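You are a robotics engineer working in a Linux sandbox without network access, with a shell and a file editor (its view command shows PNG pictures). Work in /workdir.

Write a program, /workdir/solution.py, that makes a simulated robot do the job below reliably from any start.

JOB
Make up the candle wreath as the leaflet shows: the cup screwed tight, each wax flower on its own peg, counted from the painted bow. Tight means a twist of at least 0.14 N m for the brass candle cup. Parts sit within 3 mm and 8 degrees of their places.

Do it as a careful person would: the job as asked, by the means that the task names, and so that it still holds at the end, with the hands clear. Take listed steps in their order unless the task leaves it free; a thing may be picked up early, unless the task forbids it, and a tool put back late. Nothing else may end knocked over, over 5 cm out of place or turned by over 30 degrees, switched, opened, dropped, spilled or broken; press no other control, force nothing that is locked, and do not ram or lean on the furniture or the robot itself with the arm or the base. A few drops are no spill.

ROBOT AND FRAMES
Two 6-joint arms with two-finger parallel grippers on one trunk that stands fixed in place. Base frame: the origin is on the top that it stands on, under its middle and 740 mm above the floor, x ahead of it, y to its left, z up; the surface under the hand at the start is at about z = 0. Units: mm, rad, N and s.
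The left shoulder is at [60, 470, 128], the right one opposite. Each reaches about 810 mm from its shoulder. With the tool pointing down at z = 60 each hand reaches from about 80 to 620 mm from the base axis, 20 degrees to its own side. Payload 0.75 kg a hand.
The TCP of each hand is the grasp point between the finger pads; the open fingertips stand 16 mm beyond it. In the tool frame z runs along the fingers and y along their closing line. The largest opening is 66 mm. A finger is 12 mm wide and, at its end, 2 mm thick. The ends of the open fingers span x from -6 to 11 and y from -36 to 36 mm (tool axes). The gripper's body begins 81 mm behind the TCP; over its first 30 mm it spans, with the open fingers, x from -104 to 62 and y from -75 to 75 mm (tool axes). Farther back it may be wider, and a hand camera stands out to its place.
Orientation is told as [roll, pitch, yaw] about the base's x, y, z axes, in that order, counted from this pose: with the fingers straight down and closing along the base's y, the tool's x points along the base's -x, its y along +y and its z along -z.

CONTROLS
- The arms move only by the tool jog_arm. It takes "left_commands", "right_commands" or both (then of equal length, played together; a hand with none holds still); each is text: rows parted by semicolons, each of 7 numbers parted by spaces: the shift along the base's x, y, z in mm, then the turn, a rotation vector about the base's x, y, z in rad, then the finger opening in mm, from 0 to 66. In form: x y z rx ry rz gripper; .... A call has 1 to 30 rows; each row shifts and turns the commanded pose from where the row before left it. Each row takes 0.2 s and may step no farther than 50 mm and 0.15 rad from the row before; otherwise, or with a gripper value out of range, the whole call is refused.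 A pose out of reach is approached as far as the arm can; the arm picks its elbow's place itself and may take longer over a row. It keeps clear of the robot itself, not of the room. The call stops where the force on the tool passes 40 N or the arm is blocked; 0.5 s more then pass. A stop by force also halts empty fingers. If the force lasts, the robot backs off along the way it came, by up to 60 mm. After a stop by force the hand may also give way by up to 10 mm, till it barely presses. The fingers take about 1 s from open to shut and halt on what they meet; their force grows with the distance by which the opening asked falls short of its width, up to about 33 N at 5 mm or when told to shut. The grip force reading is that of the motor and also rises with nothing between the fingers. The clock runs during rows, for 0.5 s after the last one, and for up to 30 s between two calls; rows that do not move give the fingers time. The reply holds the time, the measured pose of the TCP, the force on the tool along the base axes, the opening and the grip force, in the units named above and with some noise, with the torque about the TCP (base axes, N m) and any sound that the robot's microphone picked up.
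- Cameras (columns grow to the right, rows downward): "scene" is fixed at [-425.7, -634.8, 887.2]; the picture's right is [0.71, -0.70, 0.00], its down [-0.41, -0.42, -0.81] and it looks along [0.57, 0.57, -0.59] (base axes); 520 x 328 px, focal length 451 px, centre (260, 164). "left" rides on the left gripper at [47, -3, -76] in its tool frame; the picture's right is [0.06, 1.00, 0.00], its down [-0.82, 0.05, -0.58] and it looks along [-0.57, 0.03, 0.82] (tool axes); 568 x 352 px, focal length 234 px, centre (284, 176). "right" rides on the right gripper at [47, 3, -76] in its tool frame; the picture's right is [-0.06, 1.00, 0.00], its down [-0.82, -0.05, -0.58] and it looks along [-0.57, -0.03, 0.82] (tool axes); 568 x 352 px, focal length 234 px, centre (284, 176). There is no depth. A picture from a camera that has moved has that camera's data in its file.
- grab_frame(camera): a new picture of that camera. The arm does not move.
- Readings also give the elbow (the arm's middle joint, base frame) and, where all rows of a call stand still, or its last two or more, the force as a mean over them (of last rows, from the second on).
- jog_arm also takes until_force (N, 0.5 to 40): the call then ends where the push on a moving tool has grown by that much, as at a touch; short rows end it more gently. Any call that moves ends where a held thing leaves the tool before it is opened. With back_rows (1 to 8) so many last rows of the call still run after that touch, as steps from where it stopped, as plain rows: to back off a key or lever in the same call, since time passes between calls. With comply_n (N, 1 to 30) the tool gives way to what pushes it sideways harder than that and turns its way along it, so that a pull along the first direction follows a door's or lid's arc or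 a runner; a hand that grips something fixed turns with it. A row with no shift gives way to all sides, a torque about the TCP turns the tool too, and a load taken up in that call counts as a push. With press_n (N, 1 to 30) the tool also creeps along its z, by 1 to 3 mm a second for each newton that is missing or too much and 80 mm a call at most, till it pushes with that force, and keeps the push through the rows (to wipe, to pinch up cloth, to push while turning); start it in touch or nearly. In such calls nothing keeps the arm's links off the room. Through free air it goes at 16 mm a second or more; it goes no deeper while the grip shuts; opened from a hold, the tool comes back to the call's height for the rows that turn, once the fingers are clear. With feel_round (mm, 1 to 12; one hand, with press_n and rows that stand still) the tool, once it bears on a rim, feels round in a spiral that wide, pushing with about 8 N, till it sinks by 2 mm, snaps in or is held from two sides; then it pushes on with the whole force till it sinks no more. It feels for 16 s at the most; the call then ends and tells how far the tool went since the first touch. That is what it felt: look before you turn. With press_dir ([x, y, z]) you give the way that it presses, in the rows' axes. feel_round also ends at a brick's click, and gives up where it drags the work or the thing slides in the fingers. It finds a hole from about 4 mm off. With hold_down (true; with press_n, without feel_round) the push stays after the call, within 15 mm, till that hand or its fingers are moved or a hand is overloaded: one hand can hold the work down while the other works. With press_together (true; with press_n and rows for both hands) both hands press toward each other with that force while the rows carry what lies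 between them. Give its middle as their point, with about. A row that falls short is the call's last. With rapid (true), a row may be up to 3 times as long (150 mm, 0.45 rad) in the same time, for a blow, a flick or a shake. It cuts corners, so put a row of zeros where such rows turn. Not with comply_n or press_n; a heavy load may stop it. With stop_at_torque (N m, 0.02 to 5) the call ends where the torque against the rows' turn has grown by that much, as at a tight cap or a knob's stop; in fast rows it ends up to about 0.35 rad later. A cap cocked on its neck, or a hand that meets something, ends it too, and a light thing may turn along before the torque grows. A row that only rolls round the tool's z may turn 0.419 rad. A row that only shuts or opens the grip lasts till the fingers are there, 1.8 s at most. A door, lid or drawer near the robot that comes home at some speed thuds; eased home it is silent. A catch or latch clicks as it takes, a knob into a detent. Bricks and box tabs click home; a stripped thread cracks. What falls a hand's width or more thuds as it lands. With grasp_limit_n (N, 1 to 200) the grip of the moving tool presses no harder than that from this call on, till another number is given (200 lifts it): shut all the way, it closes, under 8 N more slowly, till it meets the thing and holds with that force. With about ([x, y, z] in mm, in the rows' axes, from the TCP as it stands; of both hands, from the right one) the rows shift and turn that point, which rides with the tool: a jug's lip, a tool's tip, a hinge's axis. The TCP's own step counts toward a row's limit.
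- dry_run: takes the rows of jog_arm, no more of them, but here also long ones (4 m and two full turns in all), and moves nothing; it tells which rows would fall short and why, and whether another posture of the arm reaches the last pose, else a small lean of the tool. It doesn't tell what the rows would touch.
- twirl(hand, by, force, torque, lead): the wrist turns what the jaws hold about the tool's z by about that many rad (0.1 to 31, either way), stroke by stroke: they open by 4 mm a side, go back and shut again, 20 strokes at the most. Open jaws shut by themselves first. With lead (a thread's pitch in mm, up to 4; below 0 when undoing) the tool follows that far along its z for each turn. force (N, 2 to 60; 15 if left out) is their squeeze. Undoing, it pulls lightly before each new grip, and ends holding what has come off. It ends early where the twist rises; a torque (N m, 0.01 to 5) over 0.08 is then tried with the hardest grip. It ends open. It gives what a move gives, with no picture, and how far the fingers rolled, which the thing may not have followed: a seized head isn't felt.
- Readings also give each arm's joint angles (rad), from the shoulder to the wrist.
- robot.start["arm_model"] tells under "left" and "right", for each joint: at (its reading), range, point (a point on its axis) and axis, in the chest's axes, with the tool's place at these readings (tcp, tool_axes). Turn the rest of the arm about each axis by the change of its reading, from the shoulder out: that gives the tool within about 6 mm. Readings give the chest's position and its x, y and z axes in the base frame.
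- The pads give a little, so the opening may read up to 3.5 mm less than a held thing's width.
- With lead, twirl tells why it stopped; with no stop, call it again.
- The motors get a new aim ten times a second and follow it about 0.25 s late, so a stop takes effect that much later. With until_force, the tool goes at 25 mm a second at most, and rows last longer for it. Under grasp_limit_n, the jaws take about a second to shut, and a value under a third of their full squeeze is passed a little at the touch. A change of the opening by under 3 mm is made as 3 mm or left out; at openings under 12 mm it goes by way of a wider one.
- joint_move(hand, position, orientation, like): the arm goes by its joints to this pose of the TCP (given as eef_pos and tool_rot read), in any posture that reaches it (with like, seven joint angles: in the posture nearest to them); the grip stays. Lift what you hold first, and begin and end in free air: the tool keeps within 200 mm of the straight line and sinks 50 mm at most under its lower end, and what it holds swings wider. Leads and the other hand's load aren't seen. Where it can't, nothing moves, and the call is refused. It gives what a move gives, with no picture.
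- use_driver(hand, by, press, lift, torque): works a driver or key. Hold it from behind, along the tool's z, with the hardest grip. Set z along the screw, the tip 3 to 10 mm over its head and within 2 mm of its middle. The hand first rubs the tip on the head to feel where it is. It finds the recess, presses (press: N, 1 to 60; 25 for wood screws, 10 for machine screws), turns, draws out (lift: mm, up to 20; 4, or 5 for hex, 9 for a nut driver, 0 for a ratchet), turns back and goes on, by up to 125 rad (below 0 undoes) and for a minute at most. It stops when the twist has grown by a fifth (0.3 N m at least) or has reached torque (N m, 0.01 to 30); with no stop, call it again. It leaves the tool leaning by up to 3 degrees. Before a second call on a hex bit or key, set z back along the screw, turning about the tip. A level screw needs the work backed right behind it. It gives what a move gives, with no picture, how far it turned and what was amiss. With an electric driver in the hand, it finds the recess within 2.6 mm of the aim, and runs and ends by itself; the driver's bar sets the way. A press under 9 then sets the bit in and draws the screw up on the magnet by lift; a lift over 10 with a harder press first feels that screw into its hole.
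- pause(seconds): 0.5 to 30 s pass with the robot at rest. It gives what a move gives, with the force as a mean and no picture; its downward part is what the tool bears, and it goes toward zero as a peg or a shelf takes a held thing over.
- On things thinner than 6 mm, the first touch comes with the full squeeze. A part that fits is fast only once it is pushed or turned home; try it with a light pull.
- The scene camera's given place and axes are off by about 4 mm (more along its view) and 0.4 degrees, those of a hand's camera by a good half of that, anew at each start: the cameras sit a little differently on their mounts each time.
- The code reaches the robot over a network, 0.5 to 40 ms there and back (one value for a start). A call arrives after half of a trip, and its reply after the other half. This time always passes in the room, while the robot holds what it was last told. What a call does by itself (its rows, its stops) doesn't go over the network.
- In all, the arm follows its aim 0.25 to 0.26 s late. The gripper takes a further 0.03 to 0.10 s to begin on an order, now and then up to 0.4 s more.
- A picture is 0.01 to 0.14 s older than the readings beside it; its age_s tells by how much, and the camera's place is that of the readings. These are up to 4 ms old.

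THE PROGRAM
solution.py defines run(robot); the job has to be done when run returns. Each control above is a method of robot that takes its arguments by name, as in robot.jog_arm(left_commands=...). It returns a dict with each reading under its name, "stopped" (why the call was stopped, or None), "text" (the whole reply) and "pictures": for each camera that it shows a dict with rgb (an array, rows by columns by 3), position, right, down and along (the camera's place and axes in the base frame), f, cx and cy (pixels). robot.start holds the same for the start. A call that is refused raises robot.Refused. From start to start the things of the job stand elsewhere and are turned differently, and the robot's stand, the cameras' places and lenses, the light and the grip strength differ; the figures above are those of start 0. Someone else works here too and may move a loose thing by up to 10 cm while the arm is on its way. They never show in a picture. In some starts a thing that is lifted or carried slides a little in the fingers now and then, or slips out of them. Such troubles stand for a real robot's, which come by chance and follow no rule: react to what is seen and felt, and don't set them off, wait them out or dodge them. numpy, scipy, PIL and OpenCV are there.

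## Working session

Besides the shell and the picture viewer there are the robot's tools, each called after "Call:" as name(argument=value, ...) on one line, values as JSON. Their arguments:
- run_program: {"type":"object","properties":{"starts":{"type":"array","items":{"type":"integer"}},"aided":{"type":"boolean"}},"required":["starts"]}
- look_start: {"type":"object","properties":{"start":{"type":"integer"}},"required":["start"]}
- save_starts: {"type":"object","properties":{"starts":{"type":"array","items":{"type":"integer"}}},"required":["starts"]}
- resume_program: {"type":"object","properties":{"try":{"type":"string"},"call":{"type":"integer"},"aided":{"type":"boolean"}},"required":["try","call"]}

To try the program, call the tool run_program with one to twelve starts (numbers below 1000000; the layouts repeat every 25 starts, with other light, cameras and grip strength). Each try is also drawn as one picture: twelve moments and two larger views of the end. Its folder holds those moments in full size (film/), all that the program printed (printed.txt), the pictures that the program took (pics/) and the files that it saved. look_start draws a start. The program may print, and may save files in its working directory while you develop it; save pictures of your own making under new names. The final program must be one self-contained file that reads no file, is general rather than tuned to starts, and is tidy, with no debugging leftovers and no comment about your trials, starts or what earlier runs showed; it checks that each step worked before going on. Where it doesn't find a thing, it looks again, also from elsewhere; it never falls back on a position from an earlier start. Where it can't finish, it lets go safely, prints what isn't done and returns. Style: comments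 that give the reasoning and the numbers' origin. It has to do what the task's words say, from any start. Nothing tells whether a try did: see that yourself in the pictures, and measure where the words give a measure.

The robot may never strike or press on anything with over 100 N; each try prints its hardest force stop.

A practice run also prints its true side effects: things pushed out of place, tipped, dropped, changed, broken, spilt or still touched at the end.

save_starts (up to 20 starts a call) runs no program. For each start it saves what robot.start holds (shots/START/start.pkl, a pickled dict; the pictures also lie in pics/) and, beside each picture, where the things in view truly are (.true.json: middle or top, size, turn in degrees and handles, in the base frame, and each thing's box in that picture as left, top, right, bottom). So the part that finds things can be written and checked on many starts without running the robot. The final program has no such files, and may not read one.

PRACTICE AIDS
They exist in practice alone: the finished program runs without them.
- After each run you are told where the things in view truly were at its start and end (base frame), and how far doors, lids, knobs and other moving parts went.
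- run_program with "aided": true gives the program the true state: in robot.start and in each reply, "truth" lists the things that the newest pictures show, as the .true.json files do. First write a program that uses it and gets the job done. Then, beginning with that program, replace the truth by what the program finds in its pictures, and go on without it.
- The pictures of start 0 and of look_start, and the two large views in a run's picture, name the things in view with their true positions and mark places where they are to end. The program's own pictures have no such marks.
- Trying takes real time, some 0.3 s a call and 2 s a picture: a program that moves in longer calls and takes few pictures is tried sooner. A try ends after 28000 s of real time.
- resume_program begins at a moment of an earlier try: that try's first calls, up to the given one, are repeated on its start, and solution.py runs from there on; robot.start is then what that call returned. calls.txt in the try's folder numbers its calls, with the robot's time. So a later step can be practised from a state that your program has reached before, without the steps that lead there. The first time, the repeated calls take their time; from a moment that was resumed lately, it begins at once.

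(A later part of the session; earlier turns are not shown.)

```bash
cd /workdir && cat src/e_arm.py src/f_plan.py
```

```text
# ------------------------------------------------------------------ the arms

def finger_points(opening, side):
    """One finger in the tool's frame: a pyramid that widens from its tip, as the hand's camera shows it."""
    return np.array([(2 + across * (5 + 0.32 * up), side * (opening / 2 + outer * (3 + 0.42 * up)), 16 - up)
                     for up in (0, 5, 10, 15, 20, 26, 32, 40, 50, 62, 75) for across in (-1, 0, 1) for outer in (0, 1)])


# The gripper's body with its camera, in the stated sizes, and the wrist behind it.
BODY = np.array([(x, side * y, z) for z in (-81, -130) for side in (-1, 1)
                 for x, y in ((-104, 0), (-104, 35), (-75, 55), (-45, 75), (0, 75), (45, 75), (62, 25), (62, 0))]
                + list(circle(45, -220, 8)))
OPEN = 66.0
STILL = np.zeros(6)  # a row that doesn't move


def hand_points(opening):
    return np.r_[finger_points(opening, 1), finger_points(opening, -1), BODY]


class Setback(Exception):
    """A step didn't work. The job then makes the hand safe, looks again and tries anew."""


class Load:
    """A part in the fingers, and the seat that it is meant for. It is measured while it still stands:
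    that gives its foot in the tool's frame, and the tool's lean at which it is upright."""

    def __init__(self, seat, planned, view, foot):
        self.seat, self.kind, self.planned = seat, seat.kind, planned  # the lean that was planned
        self.lean = yaw_and_lean(view.tool)[1]
        axes = tool_pose([0, 0, 0], 0, self.lean)[:3, :3].T  # on lifting, it lines up with the pads
        self.foot = carry(inverse(view.tool), foot + UP * self.kind.face) - axes[:, 2] * self.kind.face
        self.outline = carry(frame(axes, self.foot), self.kind.outline)
        self.tries = 3  # at its seat, before it is put aside and taken up anew

    def tool_pose(self, foot, yaw):
        pose = tool_pose(foot, yaw, self.lean)
        return shifted(pose, -pose[:3, :3] @ self.foot)


class TippedLoad(Load):
    """A fallen part in the fingers, with its outline in the tool's frame.
    It is only put aside, at the lean that turns it toward upright."""

    def __init__(self, seat, lean, outline):
        self.seat, self.kind, self.planned, self.lean = seat, seat.kind, lean, lean
        self.outline, self.tries = outline, 0
        middle, up = outline.mean(0), tool_pose([0, 0, 0], 0, lean)[2, :3]
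        self.foot = middle + up * ((outline - middle) @ up).min()


class Arm:
    """Moves one arm to true poses, allowing for its joints' zeros and friction."""

    # How far each joint trails its command while it turns, in rad (half its dead band at a reversal).
    TRAIL = np.array([0.003, 0.009, 0.006, 0.0012, 0.0028, 0.0025])
    REACH = 600.0  # from shoulder to wrist; the straight arm has 606

    def __init__(self, robot, hand, calibration):
        self.robot, self.hand, self.calibration = robot, hand, calibration
        self.side = 1 if hand == "left" else -1
        self.slots = slice(0, 12) if hand == "left" else slice(12, 24)  # in the calibration's state
        self.link = Linkage(robot.start, hand)
        self.trail = np.zeros(6)
        self.spare = 0.05  # rad that paths keep from the end of the wrist's pitch
        self.opening = OPEN  # as asked for
        self.load = None
        self.parked = False
        self.take(robot.start)
        self.aim = self.reading[:3, :3]  # the commanded orientation
        self.mount = inverse(self.reading) @ camera_pose(robot.start["pictures"][hand])

    def take(self, reply):
        self.reply = reply
        rotation = Rotation.from_euler("xyz", reply[self.hand + "_tool_rot"]).as_matrix() @ TOOL_DOWN
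        self.reading = frame(rotation, reply[self.hand + "_eef_pos"])
        self.joints = self.link.joints(self.reading)
        self.width = reply[self.hand + "_width"]

    @property
    def zeros(self):
        return self.calibration.state[self.slots][:6]

    @property
    def pose(self):
        """Where the tool truly is."""
        return self.link.pose(self.joints + self.zeros)

    @property
    def shape(self):
        hand = hand_points(max(self.width, self.opening))
        return np.r_[hand, self.load.outline] if self.load else hand

    @property
    def twist(self):
        """The last joint's torque, its own friction included."""
        return -float(self.reading[:3, 2] @ self.reply[self.hand + "_wrist_torque"])

    def holds(self, kind):
        """The pads give up to 3.5 mm, and a flower's petals make it a little uneven."""
        return self.opening == 0 and abs(self.width + 1.5 - 2 * kind.radius) < 5

    # ---- its camera

    def lens(self, state):
        """The camera's pose in the tool's frame under a state of the calibration."""
        return nudged(self.mount, state[self.slots][6:])

    def camera(self, joints, state):
        return self.link.pose(joints + state[self.slots][:6]) @ self.lens(state)

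    def view(self, picture):
        """A picture from this hand's camera as it stands."""
        view = View(picture, self.camera(self.joints, self.calibration.state))
        view.joints, view.tool = self.joints, self.pose
        return self.masked(view, self.width, 2)

    def blank(self):
        """A view in the tool's frame, to foresee what a pose will show."""
        view = View(self.robot.start["pictures"][self.hand], self.mount)
        view.tool = np.eye(4)
        return self.masked(view, self.width if self.load else OPEN, 8)

    def masked(self, view, width, margin):
        for side in (-1, 1):
            view.hide(carry(view.tool, finger_points(width, side)), margin)
        view.past_fingers = view.free.copy()
        if self.load:
            view.hide(carry(view.tool, self.load.outline), margin + 5)
        return view

    def sight(self, row):
        """The ray through this row of the picture's middle, in the camera's frame."""
        picture = self.robot.start["pictures"][self.hand]
        return np.array([0, (row - picture["cy"]) / picture["f"], 1])

    def lookout(self, pose, target, rise, row):
        """The pose `rise` mm higher, shifted so that the target shows in this row of the picture."""
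        camera = shifted(pose, UP * rise) @ self.lens(self.calibration.state)
        ray = camera[:3, :3] @ self.sight(row)
        return shifted(pose, UP * rise + target - camera[:3, 3] - ray * (target[2] - camera[2, 3]) / ray[2])

    # ---- its paths
    # They are straight in (heading, radius, height, yaw less heading, lean) about the shoulder.
    # So they swing round the pedestal and keep the wrist's roll within its range.

    def heading(self, point):
        return np.arctan2(point[1] - self.link.shoulder[1], point[0] - self.link.shoulder[0])

    def polar(self, pose):
        yaw, lean = yaw_and_lean(pose)
        heading = self.heading(pose[:3, 3])
        return np.array([heading, flat(pose[:3, 3] - self.link.shoulder), pose[2, 3], wrap(yaw - heading), lean])

    def within_reach(self, pose, reach=REACH):
        out = about(2, self.heading(pose[:3, 3]))[:, 0]
        for _ in range(4):
            pose = shifted(pose, -out * max(0.0, self.link.stretch(pose) - reach))
        return pose

    def pose_at(self, polar):
        heading, radius, z, yaw, lean = polar
        place = self.link.shoulder * [1, 1, 0] + about(2, heading)[:, 0] * radius + UP * z
        for share in (1, 0.8, 0.6, 0.4, 0.2, 0):  # less lean where the wrist's pitch would end
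            pose = self.within_reach(tool_pose(place, heading + yaw, lean * share))
            straight = max(0.0, self.link.stretch(pose) - 580) / 200  # there the command's lead adds 0.1 rad
            if self.link.joints(pose)[4] - self.zeros[4] < self.link.limits[4] - self.spare - straight:
                break
        return pose

    def path(self, corners, step=38.0):
        """Poses that are at most `step` mm and 0.13 rad apart, which is well within what a row may do."""
        poses = []
        for start, end in zip(corners, corners[1:]):
            heading, radius, z, yaw, lean = end - start
            length = np.linalg.norm([heading * max(start[1], end[1]), radius, z])
            count = int(np.ceil(max(length / step, np.hypot(abs(yaw) + abs(heading), lean) / 0.13) - 0.01))
            poses += [self.pose_at(start + (end - start) * (k + 1) / count) for k in range(count)]
        return poses

    def strain(self, pose):
        """0 for an easy posture; 1 near the straight arm, the straight wrist or the end of a joint's range."""
        q = self.link.joints(pose)
        return max(0.0, (self.link.stretch(pose) - 555) / 43, (0.6 - q[4]) / 0.3, (q[4] - 1.9) / 0.22,
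                   (abs(q[5]) - 2.5) / 0.35, (q[2] - 1.0) / 0.25, (-0.6 - q[1]) / 0.4)

    def points(self, pose, shape):
        """The hand's shape at this pose, with the elbow's corner, which stands out behind the upper arm."""
        q = self.link.joints(pose)
        elbow = self.link.shoulder + about(2, q[0]) @ about(1, q[1] - 0.2) @ UP * 300
        return np.r_[carry(pose, shape), [elbow + [0, 50, 0]]]  # its side toward the wall

    # ---- moving

    def anchor(self):
        """Rows only ever add to a command that isn't told. A joint move sets it to a known pose."""
        self.aim, self.trail = self.reading[:3, :3], np.zeros(6)
        self.take(self.robot.joint_move(
            hand=self.hand, position=self.reading[:3, 3].tolist(), like=list(self.reply[self.hand + "_joint angles"]),
            orientation=Rotation.from_matrix(self.aim @ TOOL_DOWN).as_euler("xyz").tolist()))

    def jog(self, rows, **options):
        """Plays rows of shifts and turns, split to the limits of a row and a call. A stop is a setback."""
        counts = [int(max(np.linalg.norm(row[:3]) / 49.5, np.linalg.norm(row[3:]) / 0.148)) + 1 for row in rows]
        rows = [row / count for row, count in zip(rows, counts) for _ in range(count)]
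        for first in range(0, len(rows), 30):
            text = "; ".join(" ".join(f"{v:.5f}" for v in (*row, self.opening)) for row in rows[first:first + 30])
            self.take(self.robot.jog_arm(**{self.hand + "_commands": text}, **options))
            for row in rows[first:first + 30]:
                self.aim = turn(row[3:]) @ self.aim
            if self.reply["stopped"]:
                self.halt(self.reply["stopped"])

    def halt(self, reason):
        """A call that ends early leaves the command where the arm is."""
        self.trail, self.aim = np.zeros(6), self.reading[:3, :3]
        raise Setback(reason)

    def drive(self, path):
        """Goes through joint readings. Rows add to the command, which leads each joint by its trail,
        and is tipped against the arm's sag; that tilt turns with the waist, not with the tool."""
        joints, trail, aim, rows = self.joints, self.trail, self.aim, []
        command = self.link.pose(joints + trail)
        sag = about(2, -joints[0]) @ aim @ command[:3, :3].T @ about(2, joints[0])
        for goal in path:
            turning = np.abs(goal - joints) > 0.0005
            trail = np.where(turning, np.sign(goal - joints) * self.TRAIL, trail)
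            joints = np.where(turning, goal, joints)
            before, command = frame(aim, command[:3, 3]), self.link.pose(joints + trail)
            aim = about(2, joints[0]) @ sag @ about(2, -joints[0]) @ command[:3, :3]
            rows.append(gap(before, frame(aim, command[:3, 3])))
        self.jog(rows)
        self.trail = np.clip(joints + trail - self.joints, -self.TRAIL, self.TRAIL)

    def follow(self, poses):
        """Goes through true poses and comes to rest. A row that is out of reach ends a call without a stop;
        that shows by a miss beyond what sag and friction explain, and the next path then keeps more to spare."""
        self.drive([self.link.joints(pose) - self.zeros for pose in poses + poses[-1:]] or [self.joints])
        miss = gap(self.pose, poses[-1]) if poses else STILL
        if np.linalg.norm(miss[:3]) > 30 or np.linalg.norm(miss[3:]) > 0.2:
            self.spare = 0.3
            self.halt(f"the {self.hand} hand didn't get where it was sent")
        self.spare = 0.05

    def move(self, goal):
        self.follow(self.path([self.polar(self.pose), self.polar(goal)], step=20.0))

    def move_over(self, goal, height):
        """Comes to rest that high over the goal, and turned like it to within 1.5 degrees if it can."""
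        for _ in range(3):
            self.move(shifted(goal, UP * height))
            if np.linalg.norm(gap(self.pose, goal)[3:]) < 0.026:
                break

    def miss(self, goal, point):
        """The way that a point of the tool still has to go."""
        return carry(goal, point) - carry(self.pose, point)

    def sidestep(self, shift, point):
        """A row that shifts a point of the tool sideways. The heavy joints stick and jump, so a small
        shift is left to the wrist's light ones (to the waist, where the wrist is nearly straight)."""
        if flat(shift) > 4:
            return np.r_[shift[:2], np.zeros(4)]
        q = self.joints + self.zeros
        used = np.eye(6)[[3 if abs(np.sin(q[4])) > 0.5 else 0, 4]]
        lever = np.array([self.miss(self.link.pose(q + joint * 1e-4), point)[:2] / 1e-4 for joint in used])
        turns = np.linalg.solve(lever.T, shift[:2]) @ used
        return gap(self.link.pose(self.joints), self.link.pose(self.joints + turns))

    def roll(self, angle):
        """A row that turns the last joint alone, clockwise as the tool sees it."""
        return np.r_[0, 0, 0, self.aim[:, 2] * angle]

    def press(self, force, rows, step=STILL, **options):
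        """Creeps down until it pushes with that force, and makes a step meanwhile. Returns how far it sank."""
        height, joints = self.pose[2, 3], self.joints
        self.jog([step] + [STILL] * (rows - 1), press_n=force, press_dir=[0, 0, -1], **options)
        turns = self.joints - joints
        self.trail = np.where(np.abs(turns) > 0.002, np.sign(turns) * self.TRAIL, self.trail)
        return height - self.pose[2, 3]

    def lower(self, goal, until, point=(0, 0, 0)):
        """Steers a point of the tool down to `until` mm over its goal, or till it bears with 3 N. Returns its
        height. Joints that keep turning one way trail evenly, so corrections on the way down hold to half a mm."""
        idle = 0  # rows without headway; the joints' friction alone accounts for a few
        while idle < 8 and (miss := self.miss(goal, point))[2] < -until:
            rows = int(np.clip((-miss[2] - until) / 2.5, 1, 4))  # it sinks by about 2 mm in each
            idle = idle + rows if self.press(3, rows, self.sidestep(0.8 * miss, point)) < 0.4 else 0
        return -self.miss(goal, point)[2]

    def bear(self, force):
        """Presses down until it sinks no more."""
        for _ in range(6):
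            if self.press(force, 6) < 0.6:
                break

    def grip(self, opening):
        self.opening = min(OPEN, opening)
        self.jog([STILL])

    def let_go(self, opening):
        self.load = None
        self.grip(opening)


# ------------------------------------------------------------------ planning

LEANS = (0.0, 0.15, -0.15, 0.3, -0.3, 0.45, -0.45)  # a leaning hand reaches farther, and past the leaflet
TURNING_LEANS = np.linspace(-0.6, 0.87, 21)  # at both ends the gripper's body stays 20 mm over the table
LOOK_RISE = 58.0  # from this far above a place the fingertips and load clear a rose even if the arm sags
STROKE = 2.6  # the wrist rolls from this far back to this far forward
HOPELESS = 20.0  # the cost of a stance that leaves no room at all
# The ways across, in order of preference: (rise, least and greatest distance from the shoulder).
DETOURS = ((0, 0, 900), (0, 300, 900), (0, 0, 480), (50, 300, 420), (100, 330, 360), (160, 360, 360))


def route(room, arm, goal):
    """Poses that take the hand's shape to the goal: up, across and down, drawn in or raised if need be."""
    start, end = arm.polar(arm.pose), arm.polar(goal)
    posts, shape = room.posts(), arm.shape
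    floor = max(room.cruise - (shape @ pose[2, :3]).min() for pose in (arm.pose, goal))
    most, best = -np.inf, None
    for rise, inner, outer in DETOURS:
        corners = []
        for corner, order in ((start, 1), (end, -1)):
            raised = np.r_[corner[:2], max(corner[2], floor), corner[3:]]
            drawn = np.r_[corner[0], np.clip(corner[1], inner, outer), raised[2] + rise, corner[3:]]
            corners += [raised, drawn][::order]
        room_left = min([min(room.clearance(arm.points(pose, shape), posts), (1.3 - arm.strain(pose)) * 100)
                         for pose in arm.path(corners)], default=np.inf)
        if room_left > most + 3:
            most, best = room_left, corners
        if room_left > 10:
            break
    # A load is carried gently, at 70 mm a second: one that slips out at speed tumbles as it lands.
    return arm.path([start, *best, end], 14.0 if arm.load else 38.0)


def cramp(room, arm, poses, shape, posts):
    """The cost of having less than 8 mm of room round the hand."""
    return max(0.0, 8 - min(room.clearance(arm.points(pose, shape), posts) for pose in poses)) ** 2 / 4


def stance(room, arm, foot, kind, lean, thing):
    """The yaw at which this arm best takes up or sets down a part at `foot`, which is that of `thing`,
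    a loose part or a seat. Returns its cost and the yaw. Turning and leaning cost little, a strained
    posture up to 4, and less than 8 mm of room round the hand rapidly more."""
    shape, posts = hand_points(kind.opening if isinstance(thing, Part) else kind.release), room.posts(thing)
    posts = posts[np.hypot(*(posts[:, :2] - foot[:2]).T) - posts[:, 2] < 260]  # the hand can't meet the others
    yaws = sorted(np.linspace(-2.7, 2.7, 55), key=lambda yaw: abs(yaw - room.swing))
    if thing is CUP_SEAT:  # upright, and wound back for the first stroke
        yaws = [STROKE] if lean == 0 else []
    if thing is CANDLE_SEAT and lean > 0:  # the candle's foot would hide the ring from the camera
        yaws = []
    best = (np.inf, 0.0)
    for yaw in yaws:
        cost = 0.2 * abs(yaw - room.swing) + 8 * lean**2
        if cost >= best[0]:
            break
        pose = tool_pose(foot + UP * kind.grip, arm.heading(foot) + yaw, lean)
        looks = [arm.lookout(pose, foot, rise, row) for rise, row in ((LOOK_RISE, 35), (90, 85))]  # on the way there
        strain = max(arm.strain(pose), arm.strain(looks[0]) - 0.3)
        cost += 4 * strain**2
        if strain < 1 and cost < best[0]:
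            best = min(best, (cost + cramp(room, arm, [pose] + looks, shape, posts), arm.heading(foot) + yaw))
    return best


def turning_grasps(room, arm, part, middle, axis):
    """The ways to take a fallen part across its axis, so that a change of lean turns it toward upright.
    Each is (cost, lean, pose, lean for setting it down). Where the hand has no room to lean, the part is
    hardly turned, but gets to a bare place for the next go."""
    shape, posts = hand_points(OPEN), room.posts(part)
    for yaw, lean in itertools.product(np.linspace(-2.7, 2.7, 55), TURNING_LEANS[::4]):
        pose = tool_pose(middle, arm.heading(middle) + yaw, lean)
        pose = shifted(pose, -9 * pose[:3, 2])  # the middle lies 7 mm from the fingertips
        pose = shifted(pose, UP * max(0.0, part.foot[2] + 3 - carry(pose, shape)[:, 2].min()))
        ahead, across, up = axis @ about(2, arm.heading(middle) + yaw)
        if abs(across) < 0.2 and arm.strain(pose) < 1:  # the pads square up what is left of that
            tilts = np.abs(wrap(np.arctan2(ahead, up) + lean - TURNING_LEANS))
            cost = 8 * tilts.min() + 5 * abs(across) + 0.2 * abs(yaw - room.swing) + 4 * arm.strain(pose) ** 2
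            yield cost + cramp(room, arm, [pose], shape, posts), lean, pose, TURNING_LEANS[tilts.argmin()]


def free_spot(room, kind, users):
    """The bare place on the table that suits these (arm, lean) best, 35 mm or more from anything."""
    posts = room.posts()
    spots = [np.array([x, y, 0.0]) for x in range(100, 520, 25) for y in range(-350, 375, 25)]
    # Asked 60 mm under the table's top, the clearance is the distance as seen from above.
    spots = [spot for spot in spots if room.clearance(spot[None] - UP * 60, posts) > kind.radius + 35
             and all(flat(spot - place) > 70 for place in room.barred)]
    spots.sort(key=lambda spot: sum((flat(spot - arm.link.shoulder) - 400) ** 2 for arm, _ in users))  # mid-reach
    return min(spots[:24:2], key=lambda spot: sum(
        stance(room, arm, spot, kind, lean, Part(kind, spot))[0] for arm, lean in users))
```

```bash
cd /workdir && cat src/g_job.py
```

```text
# ------------------------------------------------------------------ looking

class Lookout:
    """Keeps the room's map and the arms' calibration up to date, and takes the hands about."""

    SPOTS = np.array([(x, y, 0.0) for x in range(0, 620, 40) for y in range(-400, 680, 40)])  # all that the arms reach

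    def __init__(self, robot):
        self.robot = robot
        self.calibration = Calibration()
        self.arms = [Arm(robot, hand, self.calibration) for hand in HANDS]
        self.room = Room()

    def look(self, arm):
        return arm.view(self.robot.grab_frame(camera=arm.hand)["pictures"][arm.hand])

    def travel(self, arm, goal):
        """Only one arm is out at a time, so the two can't meet."""
        for other in self.arms:
            if other is not arm:
                self.park(other)
        if arm.parked:
            arm.anchor()
        arm.parked = False
        arm.follow(route(self.room, arm, goal))

    def park(self, arm):
        """In front of its own shoulder, over all that stands on the table."""
        if not arm.parked:
            arm.follow(route(self.room, arm, tool_pose([300, 440 * arm.side, 260], 0)))
            arm.parked = True

    def looker(self, point):
        """The arm that best looks at a point; one that is out already or empty is preferred."""
        arm = min(self.arms, key=lambda arm: flat(point - arm.link.shoulder) + 100 * arm.parked + 150 * bool(arm.load))
        arm.opening = 0.0 if arm.load else OPEN
        return arm

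    # ---- the board

    def glance(self):
        """Finds the leaflet and the board roughly with the scene camera, past the parked arms.
        They are looked for wherever they can stand in front of both arms."""
        for arm in self.arms:
            self.park(arm)
        picture = self.robot.grab_frame(camera="scene")["pictures"]["scene"]
        view = View(picture, camera_pose(picture))
        if self.room.leaflet is None:
            self.room.leaflet = find_leaflet([view], (500, 100, 0), (160, 320, 0.2))
        self.room.board = level_pose(*find_board(view, self.room, (300, 100, 0), (300, 400, np.pi))[0], BOARD_TOP)
        return view

    def poses_over(self, arm, point, leans, distances):
        """Safe poses that have this point in the middle of the picture, or in the strip over a load."""
        posts, ray = self.room.posts(), arm.sight(55) * 1.3 if arm.load else np.array([0, 0, 1])
        for yaw, lean, distance in itertools.product(np.linspace(-2.6, 2.6, 9), leans, distances):
            pose = tool_pose([0, 0, 0], arm.heading(point) + yaw, lean + 0.3 * bool(arm.load))
            pose = shifted(pose, point - carry(pose @ arm.mount, ray * distance))
            # Before calibration the hand may be 20 mm lower than it is read, and 30 mm aside.
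            pose = shifted(pose, UP * max(0, self.room.cruise + 19 - carry(pose, arm.shape)[:, 2].min()))
            pose = arm.within_reach(pose, 575)
            if arm.strain(pose) < 0.7 and self.room.clearance(arm.points(pose, arm.shape), posts) > 30:
                yield pose

    def board_poses(self, arm, leans, distances):
        """Poses over the board, each with the view that it would give and the pegs in that."""
        view, pegs = arm.blank(), carry(self.room.board, PEGS + PEG_MIDDLE)
        for pose in self.poses_over(arm, self.room.board[:3, 3], leans, distances):
            view.pose, view.joints = pose @ arm.mount, arm.link.joints(pose) - arm.zeros
            numbers = np.flatnonzero(view.sample(view.free, pegs) > 0.9)
            if len(numbers) > (3 if arm.load else 5):
                yield pose, view, numbers

    def calibration_poses(self, arm):
        """The five poses from which the pegs tell most about this arm, in the order of the wrist's roll."""
        options = [(pose, self.calibration.information(arm, view, numbers))
                   for pose, view, numbers in self.board_poses(arm, (-0.6, -0.3, 0, 0.3), (210, 280, 360))]
        known, chosen = np.linalg.inv(self.calibration.spread), []
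        while options and len(chosen) < 5:
            pose, information = options.pop(np.argmax([np.linalg.slogdet(known + more)[1] for _, more in options]))
            known = known + information
            chosen.append(pose)
        return sorted(chosen, key=lambda pose: arm.polar(pose)[3])

    def learn(self, arm, view):
        """Improves the calibration from the pegs in this view. True if they fitted."""
        # 48 mm allow for the uncalibrated hand; less than half a peg's pitch of yaw keeps the count right.
        place = find_board(view, self.room, self.calibration.place, (48, 48, 0.1))[0]
        learnt = self.calibration.learn(arm, view, *find_pegs(view, carry(level_pose(*place, BOARD_TOP), PEGS), 18))
        self.room.board = level_pose(*self.calibration.place, BOARD_TOP)
        return learnt

    def calibrate(self, arm, excused):
        """Takes five views of the board and returns them. All but `excused` have to agree;
        one that shows too few pegs agrees if the garland does."""
        views, odd = [], []
        for pose in self.calibration_poses(arm):
            self.travel(arm, pose)
            views.append(self.look(arm))
            if not self.learn(arm, views[-1]):
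                odd.append(views[-1])
        for view in views:
            view.pose = arm.camera(view.joints, self.calibration.state)
        fits = [find_board(view, self.room, self.calibration.place, (24, 24, 0)) for view in odd]
        wrong = sum(agreement < 0.5 or flat(place - self.calibration.place) > 7 for place, agreement, _ in fits)
        if len(odd) > 1 + excused or wrong > excused:
            raise Setback("the views of the board don't agree")
        return views

    def prepare(self):
        """Calibrates the arms and maps the table. Both arms are measured against the one board,
        so if that is moved meanwhile, all is done anew."""
        for attempt in range(6):
            with suppress(Setback):
                self.calibration.begin(np.zeros(3))  # what an earlier attempt learnt isn't trusted
                overview = self.glance()
                self.calibration.begin(place_of(self.room.board))
                views = [view for arm in self.arms for view in self.calibrate(arm, attempt // 2)]
                # The scene camera's slanting sight alone places the leaflet only to some 20 mm.
                self.room.leaflet = find_leaflet([overview] + views, place_of(self.room.leaflet), (48, 48, 0.1))
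                self.search(views)
                for part in self.room.loose:
                    self.room.widen(part.foot, 150)  # the kit is laid out with that much room
                return
        raise Setback("the board's pegs don't show well enough")

    def review(self, swing=0.0):
        """Finds the board anew, within 120 mm or else with the scene camera, and returns a view of it.
        Only the bow tells one peg from the next, so a view without the bow doesn't count."""
        room = self.room
        for attempt in range(8):
            middle = room.board[:3, 3]
            arm = self.looker(middle) if attempt < 4 else self.arms[attempt // 2 % 2]
            # A steep view of many pegs and the bow is best. Further attempts look from other sides, and with both arms.
            yaw = arm.polar(arm.pose)[3] + swing + min(attempt, 1)
            options = [(len(numbers) + 4 * view.share(carry(room.board, BOW)) - view.slant(middle)
                        - (0.3 + attempt + swing) * abs(wrap(arm.polar(pose)[3] - yaw)), pose)
                       for pose, view, numbers in self.board_poses(arm, (-0.45, -0.3, 0), (290,))]
            if options:
                self.travel(arm, max(options, key=lambda option: option[0])[1])
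                view = self.look(arm)
                place, agreement, share = find_board(view, room, place_of(room.board), (120, 120, np.pi))
                if agreement > 0.5 and share > 0.35:
                    bow = view.sample(view.bow() * view.free, carry(level_pose(*place, BOARD_TOP), BOW)).mean() > 0.45
                    room.board = level_pose(*place[:2], place[2] if bow else place_of(room.board)[2], BOARD_TOP)
                    if bow and share > (0.5 if arm.load else 0.9 - 0.05 * attempt):
                        self.notice(view)
                        return view
                    continue
            self.glance()
        raise Setback("the board isn't to be found")

    # ---- the loose parts

    def notice(self, view):
        """Brings the map of the loose parts up to date from a view. Closer views count for more."""
        room, free, seen = self.room, view.free, []
        middle = room.board[:3, 3]
        fitted = [view.shape(seat.kind.outline + room.foot(seat), 3) for seat in room.fitted]
        unhidden = free * ~np.any(fitted + [leaflet_shape(view, room)], axis=0)
        table, unclaimed = ~view.shape(carry(room.board, circle(BOARD_RADIUS - 2))), unhidden.copy()
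        # What no upright shape explains may be a fallen part, unless another one is known to stand there.
        for find, kind in [(find_parts, kind) for kind in KINDS] + [(find_fallen, k) for k in KINDS if room.astray(k)]:
            view.free = unclaimed * table
            feet = [foot for foot in find(view, kind, 0.0) if room.on_table(foot)]
            view.free = unclaimed
            if room.astray(kind) or any(part.kind is kind and part.foot[2] > 0 for part in room.loose):
                feet += [foot for foot in find(view, kind, BOARD_TOP) if flat(foot - middle) < BOARD_RADIUS - 5]
            if find is find_fallen:
                others = [part for part in room.loose if part.upright or part in seen]
                feet = [foot for foot in feet if all(flat(foot - part.foot) > part.kind.radius + 15 for part in others)]
            for foot in feet:
                refuted = any(part.kind is kind and flat(part.foot - foot) < 25 for part in room.refuted)
                if view.scale(foot) > 0.9 or not refuted:  # only a close look overrules a close look
                    seen.append(self.enter(kind, foot, view.scale(foot)))
                    view.hide(kind.outline + foot, 0)
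        view.free = unhidden
        for part in room.loose:
            if part not in seen and view.plain(part.foot, 0.75) and view.share(part.kind.outline + part.foot) > 0.9:
                part.credit -= view.scale(part.foot)
        # Nothing lies under the board, and nothing floats at its height beside it.
        room.loose = [part for part in room.loose
                      if part.credit > 0 and (part.foot[2] > 0) == (flat(part.foot - middle) < BOARD_RADIUS)]
        view.free = free

    def look_round(self, point):
        """Views of a point from four sides, as far as the arm gets round it."""
        arm, views = self.looker(point), []
        poses = list(self.poses_over(arm, point, (0.2, -0.3, 0), (220, 260)))
        for k in sorted({round(share * (len(poses) - 1)) for share in (0.05, 0.35, 0.65, 0.95) if poses}):
            self.travel(arm, poses[k])
            views.append(self.look(arm))
            self.notice(views[-1])
        return views

    def enter(self, kind, foot, weight):
        """Two parts can't stand within 35 mm of each other, so that is the same one."""
        part = next((part for part in self.room.loose if part.kind is kind and flat(part.foot - foot) < 35), None)
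        if part is None:
            part = Part(kind, foot, 0.0, upright=kind not in self.room.handled)
            self.room.loose.append(part)
        if weight > 0.7 * part.credit or flat(part.foot - foot) > 12:  # a better view, or it has moved
            part.foot = foot
        part.credit = min(1.2, part.credit + weight)  # so that one close view can still remove it
        self.room.widen(foot, 85)  # enough for the hand's narrow side
        return part

    def shown(self, view):
        """Which spots of the table a view shows well enough to find any part there."""
        free = view.free * ~leaflet_shape(view, self.room)
        parts = self.SPOTS[:, None] + np.r_[circle(25, 0, 4), circle(20, 50, 4)]
        return view.plain(self.SPOTS, 0.7) & (view.sample(free, parts).min(1) > 0.9)

    def table_poses(self, arm):
        """Safe poses high over the table, each with its arm and the spots that it would show."""
        view, posts, shape = arm.blank(), self.room.posts(), hand_points(OPEN)
        for heading, radius, z, yaw in itertools.product(
                np.arange(-1.5, 1.0, 0.35) * arm.side, (230, 330, 430), (250, 310), np.linspace(-2.4, 2.4, 7)):
            pose = arm.pose_at([heading, radius, z, yaw, -0.3])
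            if arm.strain(pose) < 0.9 and self.room.clearance(arm.points(pose, shape), posts) > 25:
                view.pose = pose @ arm.mount
                yield arm, pose, self.shown(view)

    def search(self, views=(), near=None):
        """Looks over the table till no part is missing, each time from where most of it is still unseen.
        A place where something has just happened is looked at first, and from two sides."""
        unseen = np.ones(len(self.SPOTS))
        if near is not None:
            unseen += 50 * (np.linalg.norm(self.SPOTS - near, axis=1) < 110)  # things are moved by up to 100 mm
        for view in views:
            self.notice(view)
            unseen[self.shown(view)] *= 0.15  # not 0, for a part can be overlooked
        options = [option for arm in self.arms if not arm.load for option in self.table_poses(arm)]
        for count in range(16):
            if not any(map(self.room.missing, KINDS)) and (near is None or count > 1):
                break
            arm, pose, shown = options.pop(np.argmax([unseen @ shown / (1 + arm.parked) for arm, _, shown in options]))
            arm.opening = OPEN
            self.travel(arm, pose)
            self.notice(self.look(arm))
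            unseen[shown] *= 0.15
```

```bash
cd /workdir && cat src/h_work.py
```

```text
# ------------------------------------------------------------------ the job

class Job(Lookout):
    THREAD = 8 * np.pi  # the cup goes home in four turns of 1 mm
    TWIST = 0.22  # the 0.14 N m that are asked, and twice the 0.04 N m by which the torque's reading scatters
    PUSH = 6  # N on the cup, so that the board's friction on the table keeps it from turning along

    def __init__(self, robot):
        super().__init__(robot)
        self.users = list(itertools.product(self.arms, LEANS))  # the ways to hold a part: (arm, lean)
        self.tight = False
        self.wound = 0.0  # how far the cup has been turned on its thread
        self.idling = []  # the wrist's torque while the cup ran freely
        self.setbacks = dict.fromkeys(SEATS, 0)
        self.failed = []  # the (seat, user) with which a part couldn't be taken up
        self.scene = None  # where a part was last reached for, or lost

    # ---- taking up

    def straddle(self, arm, kind, foot, yaw, lean, rise):
        """Brings the open fingers down on either side of a part."""
        grasp = tool_pose(foot + UP * kind.grip, yaw, lean)
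        arm.move_over(grasp, rise)
        if arm.lower(grasp, 1.2) > 6:  # the table may be met that much early; a part's top is higher
            raise Setback(f"the fingers met something on their way down to the {kind.name}")

    def shut(self, arm, kind):
        arm.grip(0)
        if not arm.holds(kind):
            arm.grip(kind.opening)
            raise Setback(f"the fingers didn't close on the {kind.name}")

    def approach(self, arm, part, lean):
        """Brings the open fingers round a loose part. Returns the last view from above, its foot and the yaw."""
        room, kind = self.room, part.kind
        arm.opening = kind.opening
        # The first look is from a height that is safe whatever has been moved, the second from close by.
        for rise, row in ((room.cruise + 16 - kind.grip, 85), (LOOK_RISE + 4 * (kind is CANDLE), 65)):
            before = part.foot
            cost, yaw = stance(room, arm, before, kind, lean, part)
            if cost > HOPELESS:
                raise Setback(f"there is no room round the {kind.name}")
            grasp = tool_pose(before + UP * kind.grip, yaw, lean)
            self.travel(arm, arm.lookout(grasp, before + UP * kind.face, rise, row))
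            above = self.look(arm)
            self.notice(above)
            foot, agreement = measure_part(above, kind, part.foot)
            if agreement < 0.5:
                room.refute(part)
            if agreement < 0.5 or flat(part.foot - before) > 15:  # farther off, the stance may no longer fit
                raise Setback(f"the {kind.name} isn't where it was")
        self.straddle(arm, kind, foot, yaw, lean, rise)
        return above, foot, yaw

    def pick(self, arm, part, lean, seat):
        """Takes a part and measures where it sits in the fingers. The arm's height may be a few mm out,
        so that is measured first; then one slanting sight tells where the fingers have pushed the part."""
        kind = part.kind
        above, foot, yaw = self.approach(arm, part, lean)
        seen, agreement = measure_in_depth(above, self.look(arm), kind, foot)
        if agreement < 0.45:
            raise Setback(f"the {kind.name} isn't between the fingers")
        height = foot[2] + 0.6 * (seen[2] - foot[2])  # the sights are little surer than the arm
        arm.lower(tool_pose(np.r_[seen[:2], height + kind.grip], yaw, lean), 3.0)
        self.shut(arm, kind)
        held = self.look(arm)
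        arm.load = Load(seat, lean, held, np.r_[measure_part(held, kind, seen)[0][:2], height])
        self.room.forget(part)
        self.room.handled.add(kind)

    def turn_over(self, part, seat, pose):
        """Takes up a part that lies in this pose, leaning one way, to put it aside leaning the other way.
        That turns it by up to 84 degrees, so one that is upside down takes two goes."""
        kind = part.kind
        middle = carry(pose, UP * kind.height / 2)
        plans = [(cost + 8 * self.failed.count((seat, (arm, lean))), arm, lean, grasp, after) for arm in self.arms
                 for cost, lean, grasp, after in turning_grasps(self.room, arm, part, middle, pose[:3, 2])]
        cost, arm, lean, grasp, after = min(plans, key=lambda plan: plan[0], default=[np.inf] * 5)
        if cost > 2 * HOPELESS:  # the tilt that is left costs up to as much again
            raise Setback(f"there is no room round the fallen {kind.name}")
        self.failed.append((seat, (arm, lean)))
        arm.opening = OPEN
        self.travel(arm, shifted(grasp, UP * 50))
        self.straddle(arm, kind, grasp[:3, 3] - UP * kind.grip, *yaw_and_lean(grasp), 50)
        self.shut(arm, kind)
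        arm.load = TippedLoad(seat, after, carry(inverse(arm.pose) @ pose, kind.outline))
        self.room.forget(part)
        self.failed.pop()

    def set_up(self, part, seat):
        """Finds out how a part lies that may have fallen, and turns it unless it is upright."""
        self.scene = part.foot
        pose, overlap = find_attitude(self.look_round(part.foot + UP * 15), part.kind, part.foot)
        if overlap < 0.55:  # a true fit has 0.7 to 0.95
            self.room.refute(part)
        if part not in self.room.loose:
            raise Setback(f"the {part.kind.name} isn't where it was")
        part.upright = pose[2, 2] > 0.9
        if not part.upright:
            print(f"{seat.name}: the {part.kind.name} has fallen over")
            self.setbacks[seat] += 1
            self.turn_over(part, seat, pose)

    def placing_costs(self, seat):
        """For each user the cost of setting the part down, and the cost from which on it is better
        handed over by way of the table: a second grasp is worth avoiding, but not at any price."""
        foot = self.room.foot(seat)
        costs = {(arm, lean): stance(self.room, arm, foot, seat.kind, lean, seat)[0] for arm, lean in self.users}
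        return costs, min(costs.values()) + 3

    def fetch(self, seat):
        """Takes up a part for this seat, in the way that best suits both its place and the seat.
        One that has fallen on the board is taken first, and may itself be what blocks the seat."""
        room, kind = self.room, seat.kind
        if not any(part.kind is kind for part in room.loose):
            self.search()
        parts = sorted((part for part in room.loose if part.kind is kind), key=lambda part: -part.credit)
        if not parts:
            raise Setback(f"no {kind.name} is in sight")
        doubted, parts = ([part for part in parts if part.upright == upright] for upright in (False, True))
        if doubted and room.astray(kind):
            return self.set_up(doubted[0], seat)
        placing, relay = self.placing_costs(seat)
        plans = [(stance(room, arm, part.foot, kind, lean, part)[0] + 2 * self.failed.count((seat, (arm, lean)))
                  + (min(placing[arm, lean], 3) - 8 if part.foot[2] else min(placing[arm, lean], relay)),
                  part, arm, lean) for part in parts[:room.wanted(kind)] for arm, lean in self.users]
        cost, part, arm, lean = min(plans, key=lambda plan: plan[0])
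        self.scene = part.foot
        if cost > HOPELESS:
            raise Setback(f"no hand can take the {kind.name} to its seat")
        self.failed.append((seat, (arm, lean)))  # it stays on that list if a setback cuts this short
        self.pick(arm, part, lean, seat)
        self.failed.pop()

    # ---- setting down

    def bring(self, arm, foot, thing, rise):
        """Takes the load over a place so that the camera sees that past it, near the picture's top.
        Returns the view and the yaw."""
        load = arm.load
        cost, yaw = stance(self.room, arm, foot, load.kind, load.planned, thing)
        if cost > HOPELESS:
            raise Setback(f"there is no room to set the {load.kind.name} down")
        target, row = foot, 35
        if thing in (RING_SEAT, CANDLE_SEAT):  # the whole of the cup's mouth has to show
            target, row = self.room.board[:3, 3] + UP * CUP.height, 50
        self.travel(arm, arm.lookout(load.tool_pose(foot, yaw), target, rise, row))
        return self.look(arm), yaw

    def check_load(self, arm, view):
        """One picture can't tell which way a load has slid, so it is then put aside and taken up anew.
        The garland behind it can fake a slide, so that is believed three times at most."""
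        load, free = arm.load, view.free
        foot, view.free = carry(view.tool, load.foot), view.past_fingers
        seen, agreement = measure_part(view, load.kind, foot)
        view.free = free
        if (flat(seen - foot) > 3.5 or agreement < 0.35) and self.setbacks[load.seat] < 3:
            load.tries = 0
            raise Setback(f"the {load.kind.name} has slid in the fingers")

    def sight_seat(self, arm, seat, rise):
        """Measures the seat past the load, from the posture in which that will go down.
        Returns its place, the hand's yaw, and the way from there to where the garland suggests it."""
        room = self.room
        for _ in range(3):
            before = room.foot(seat)
            view, yaw = self.bring(arm, before, seat, rise)
            self.check_load(arm, view)
            place, agreement, _ = find_board(view, room, place_of(room.board), (24, 24, 0))  # half a peg's pitch
            board = level_pose(*place, BOARD_TOP)
            foot = find_seat(view, board, seat) if agreement > 0.4 else None
            if foot is None:
                break
            room.board = shifted(room.board, foot - before)
            if flat(foot - before) < 6:  # farther off, it is measured again from right over it
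                return foot, yaw, carry(board, seat.place) - foot
        raise Setback("the board isn't where it was")

    def set_down(self, arm, foot, yaw, rise, entry):
        """Lowers the load onto a place until it bears. Returns how high its foot is over the place."""
        goal, point = arm.load.tool_pose(foot, yaw), arm.load.foot
        arm.move_over(goal, rise)
        arm.lower(goal, entry + 1, point)  # from there on a correction would drag the work
        arm.bear(3)
        if 2.5 < -arm.miss(goal, point)[2] < entry + 2:  # a part that is a little aside sticks on the chamfer
            arm.bear(8)
        if not arm.holds(arm.load.kind):
            raise Setback(f"the {arm.load.kind.name} has slipped out")
        return -arm.miss(goal, point)[2]

    def seek_cup(self, arm, foot, yaw, lead, height):
        """While the candle is through the ring (23.5 mm up) but on the cup's rim (11.5 mm up), it hops round,
        first along `lead`, and low enough to take the ring along. Dragged over the rim, it would tip in the
        fingers and jam in the ring. Returns its height."""
        for radius in (3.2, 5.5):  # the chamfers catch it from about 2.5 mm
            for offset in sorted(circle(radius, 0, 7), key=lambda offset: -offset @ lead):
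                if CANDLE_SEAT.slack < height < 19:
                    height = self.set_down(arm, foot + offset, yaw, 18, 12.5)
        return height

    def place(self, arm, seat):
        """Where the part bears on a rim instead of going in, it is lifted and tried again, then 2 mm to each side."""
        rise = 45 if seat is CUP_SEAT else LOOK_RISE + 4  # no flowers stand in the cup's way yet
        for offset in [np.zeros(3)] * 2 + ([] if seat is CANDLE_SEAT else list(circle(2.0, 0, 3))):
            foot, yaw, lead = self.sight_seat(arm, seat, rise)
            height = self.set_down(arm, foot + offset, yaw, rise, seat.entry)
            if seat is CANDLE_SEAT:
                height = self.seek_cup(arm, foot, yaw, lead, height)
            if height < -8:  # deeper than the arm's error can explain
                raise Setback("the board isn't where it was")
            if height < seat.slack:
                break
        else:
            arm.load.tries = 0
            raise Setback(f"the {seat.kind.name} didn't go down onto its seat")
        self.room.fitted.append(seat)
        if seat is CUP_SEAT:
            arm.load, self.wound = None, 0.0
            self.screw(arm, holding=True)
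        else:
            arm.let_go(seat.kind.release)

    def put_aside(self, arm, taker):
        """Stands the load on a bare place, where `taker` (arm, lean) can take it up."""
        kind = arm.load.kind
        part = Part(kind, free_spot(self.room, kind, [(arm, arm.load.planned), taker]), upright=arm.load.tries > 0)
        view, yaw = self.bring(arm, part.foot, part, self.room.cruise)
        self.notice(view)
        if (self.room.clearance(part.foot[None], self.room.posts()) < kind.radius + 20
                or self.set_down(arm, part.foot, yaw, 50, 0) > 12):  # more than the errors of arm and grasp
            self.room.barred.append(part.foot)
            raise Setback("the bare place has been taken")
        arm.let_go(kind.release)
        self.room.loose.append(part)

    def deliver(self, arm):
        """Takes the load to its seat, or else to where it can be taken there from."""
        load = arm.load
        placing, relay = self.placing_costs(load.seat)
        self.scene = None
        if load.tries and placing[arm, load.planned] <= relay:
            load.tries -= 1
            self.place(arm, load.seat)
            self.inspect()
        else:
            self.put_aside(arm, min(placing, key=placing.get))

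    # ---- screwing

    def regrip(self, arm, roll):
        """Lets go of the cup, winds the wrist back to `roll` over it, and takes it again where it now stands."""
        foot = self.room.board[:3, 3] + UP * CUP_SEAT.place[2] * max(0.0, 1 - self.wound / self.THREAD)
        yaw = arm.heading(foot) - roll
        grasp = tool_pose(foot + UP * CUP.grip, yaw)
        arm.grip(OPEN)
        if flat(arm.pose[:3, 3] - foot) < 15:
            arm.move(shifted(arm.pose, UP * 30))  # the fingertips then clear the cup's rim by 12 mm
        else:
            self.travel(arm, shifted(grasp, UP * 30))
        arm.move_over(grasp, 30)
        seen, strength = measure_part(self.look(arm), CUP, foot)
        if strength < 0.9:
            raise Setback("the cup isn't where it was")
        self.room.board = shifted(self.room.board, seen - foot)
        self.straddle(arm, CUP, seen, yaw, 0, 30)
        self.shut(arm, CUP)

    def stroke(self, arm):
        """Turns the cup on as far as the wrist goes. True if it meets resistance before that."""
        while (left := STROKE - arm.joints[5]) > 0.1:
            step = 0.145 if self.wound < self.THREAD - np.pi else 0.06  # the stop comes late, so slowly at the end
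            before = arm.joints[5]
            try:
                arm.jog([arm.roll(step)] * min(18, round(left / step)),
                        press_n=self.PUSH, press_dir=[0, 0, -1], stop_at_torque=0.08)  # twice the reading's scatter
                self.idling.append(arm.twist)
            except Setback:
                return True
            finally:
                self.wound += arm.joints[5] - before
        return False

    def tighten(self, arm):
        """Turns on in small steps until the twist beyond the joint's friction, as the mean
        of three readings in a row, is enough. True if it got there."""
        twists, friction = [], np.median(self.idling or [0.1])
        arm.press(self.PUSH, 6, hold_down=True)
        for _ in range(20):
            arm.press(self.PUSH, 4, arm.roll(0.025), hold_down=True)  # about 0.015 N m more each time
            twists.append(arm.twist - friction)
            if len(twists) > 2 and np.mean(twists[-3:]) > self.TWIST:
                return arm.pose[2, 3] > BOARD_TOP + 18  # fingertips that rub on the board would add to the twist
        return False

    def screw(self, arm, holding):
        """Five strokes cover the thread. A cup that gets tight a turn early is cocked, not home."""
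        for _ in range(8):
            if not holding:
                self.regrip(arm, -STROKE)
            resisted, holding = self.stroke(arm), False
            if resisted:
                self.regrip(arm, -1.0)  # a fresh grip, for the fingers creep down the cup while it turns
                self.tight = self.tighten(arm) and self.wound > self.THREAD - 2 * np.pi
                if self.tight:
                    arm.grip(OPEN)
                    return
        raise Setback("the cup doesn't get tight")

    # ---- checking and going on

    def sits(self, view, seat):
        """False if the view shows that this part isn't on its seat. From this far, 6.5 mm can be told."""
        room, foot = self.room, self.room.foot(seat)
        held_fast = self.tight if seat is CUP_SEAT else seat is RING_SEAT and CANDLE_SEAT in room.fitted
        if held_fast or view.share(seat.kind.outline + foot) < 0.8:
            return True
        seen, agreement = measure_part(view, seat.kind, foot)
        least = 1.15 if seat is RING_SEAT else 0.45  # the bare cup's rims pass for a faint ring
        return agreement > least and flat(seen - foot) < 6.5

    def inspect(self):
        """Checks the fitted parts. One that views from two sides miss on its seat counts as loose again."""
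        room = self.room
        doubted = room.fitted
        for swing in (0.0, 1.5):
            view = self.review(swing)
            doubted = [seat for seat in doubted if not self.sits(view, seat)]
            if not doubted:
                return
        room.fitted = [seat for seat in room.fitted if seat not in doubted]
        if RING_SEAT in doubted:  # it may still lie on the cup, where `notice` doesn't look
            foot, strength = fit_rims(view, RING, room.foot(RING_SEAT), 20.0)
            if strength > 1.15:
                room.loose.append(Part(RING, foot))
        self.notice(view)
        raise Setback("not on its seat: " + ", ".join(seat.name for seat in doubted))

    def recover(self):
        """After a setback: lets go of what isn't a load, and looks at what has become of things."""
        for arm in self.arms:
            if arm.load and not arm.holds(arm.load.kind):
                arm.load, self.scene = None, arm.pose[:3, 3] * [1, 1, 0]
            if arm.opening == 0 and not arm.load:
                arm.let_go(arm.width + 12)
        self.inspect()
        if not any(arm.load for arm in self.arms):
            self.search(near=self.scene)
        self.scene = None

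    def done(self, seat):
        return seat in self.room.fitted and (self.tight or seat is not CUP_SEAT)

    def next_seat(self):
        """The leaflet's order. Of the flowers, one that has fallen on the board is first,
        and else those far from the arms, while there is most room."""
        fallen = [part.kind for part in self.room.loose if part.foot[2] > 0]
        for stage in ([CUP_SEAT], PEG_SEATS, [RING_SEAT], [CANDLE_SEAT]):
            left = [seat for seat in stage if not self.done(seat)]
            if left:
                return max(left, key=lambda seat: (3 * (seat.kind in fallen) - self.setbacks[seat], min(
                    flat(self.room.foot(seat) - arm.link.shoulder) for arm in self.arms)))
        return None

    def work(self):
        self.prepare()
        troubled = False
        for _ in range(120):  # twelve parts take 24 steps, or twice that by way of the table
            holder = next((arm for arm in self.arms if arm.load), None)
            seat = holder.load.seat if holder else self.next_seat()
            if seat is None or self.setbacks[seat] > 11:  # by then each swing has been tried three times
                return
            self.room.swing = (0.0, 0.0, 1.2, -1.2)[self.setbacks[seat] % 4]
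            try:
                if troubled:
                    self.recover()
                elif holder:
                    self.deliver(holder)
                elif seat in self.room.fitted:  # the cup, not yet tight
                    placing, _ = self.placing_costs(seat)
                    self.screw(min(placing, key=placing.get)[0], holding=False)
                else:
                    self.fetch(seat)
                troubled = False
            except (Setback, self.robot.Refused) as setback:
                print(f"{seat.name}: {setback}")
                self.setbacks[seat] += 1
                troubled = True

    def finish(self):
        """Stands down whatever is still held, takes the hands away and tells what isn't done."""
        for arm in self.arms:
            for _ in range(3):
                with suppress(Setback, self.robot.Refused):
                    if arm.load and arm.holds(arm.load.kind):
                        self.put_aside(arm, (arm, arm.load.planned))
                    if arm.opening == 0:
                        arm.let_go(arm.width + 12)
                    self.park(arm)
        undone = [seat.name for seat in SEATS if not self.done(seat)]
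        print("Not done: " + "; ".join(undone) if undone else "The wreath is made up.")


def run(robot):
    job = Job(robot)
    try:
        job.work()
    except Exception as trouble:  # whatever it is, the hands still have to let go and clear the work
        print(f"Can't go on: {trouble}")
    job.finish()
```

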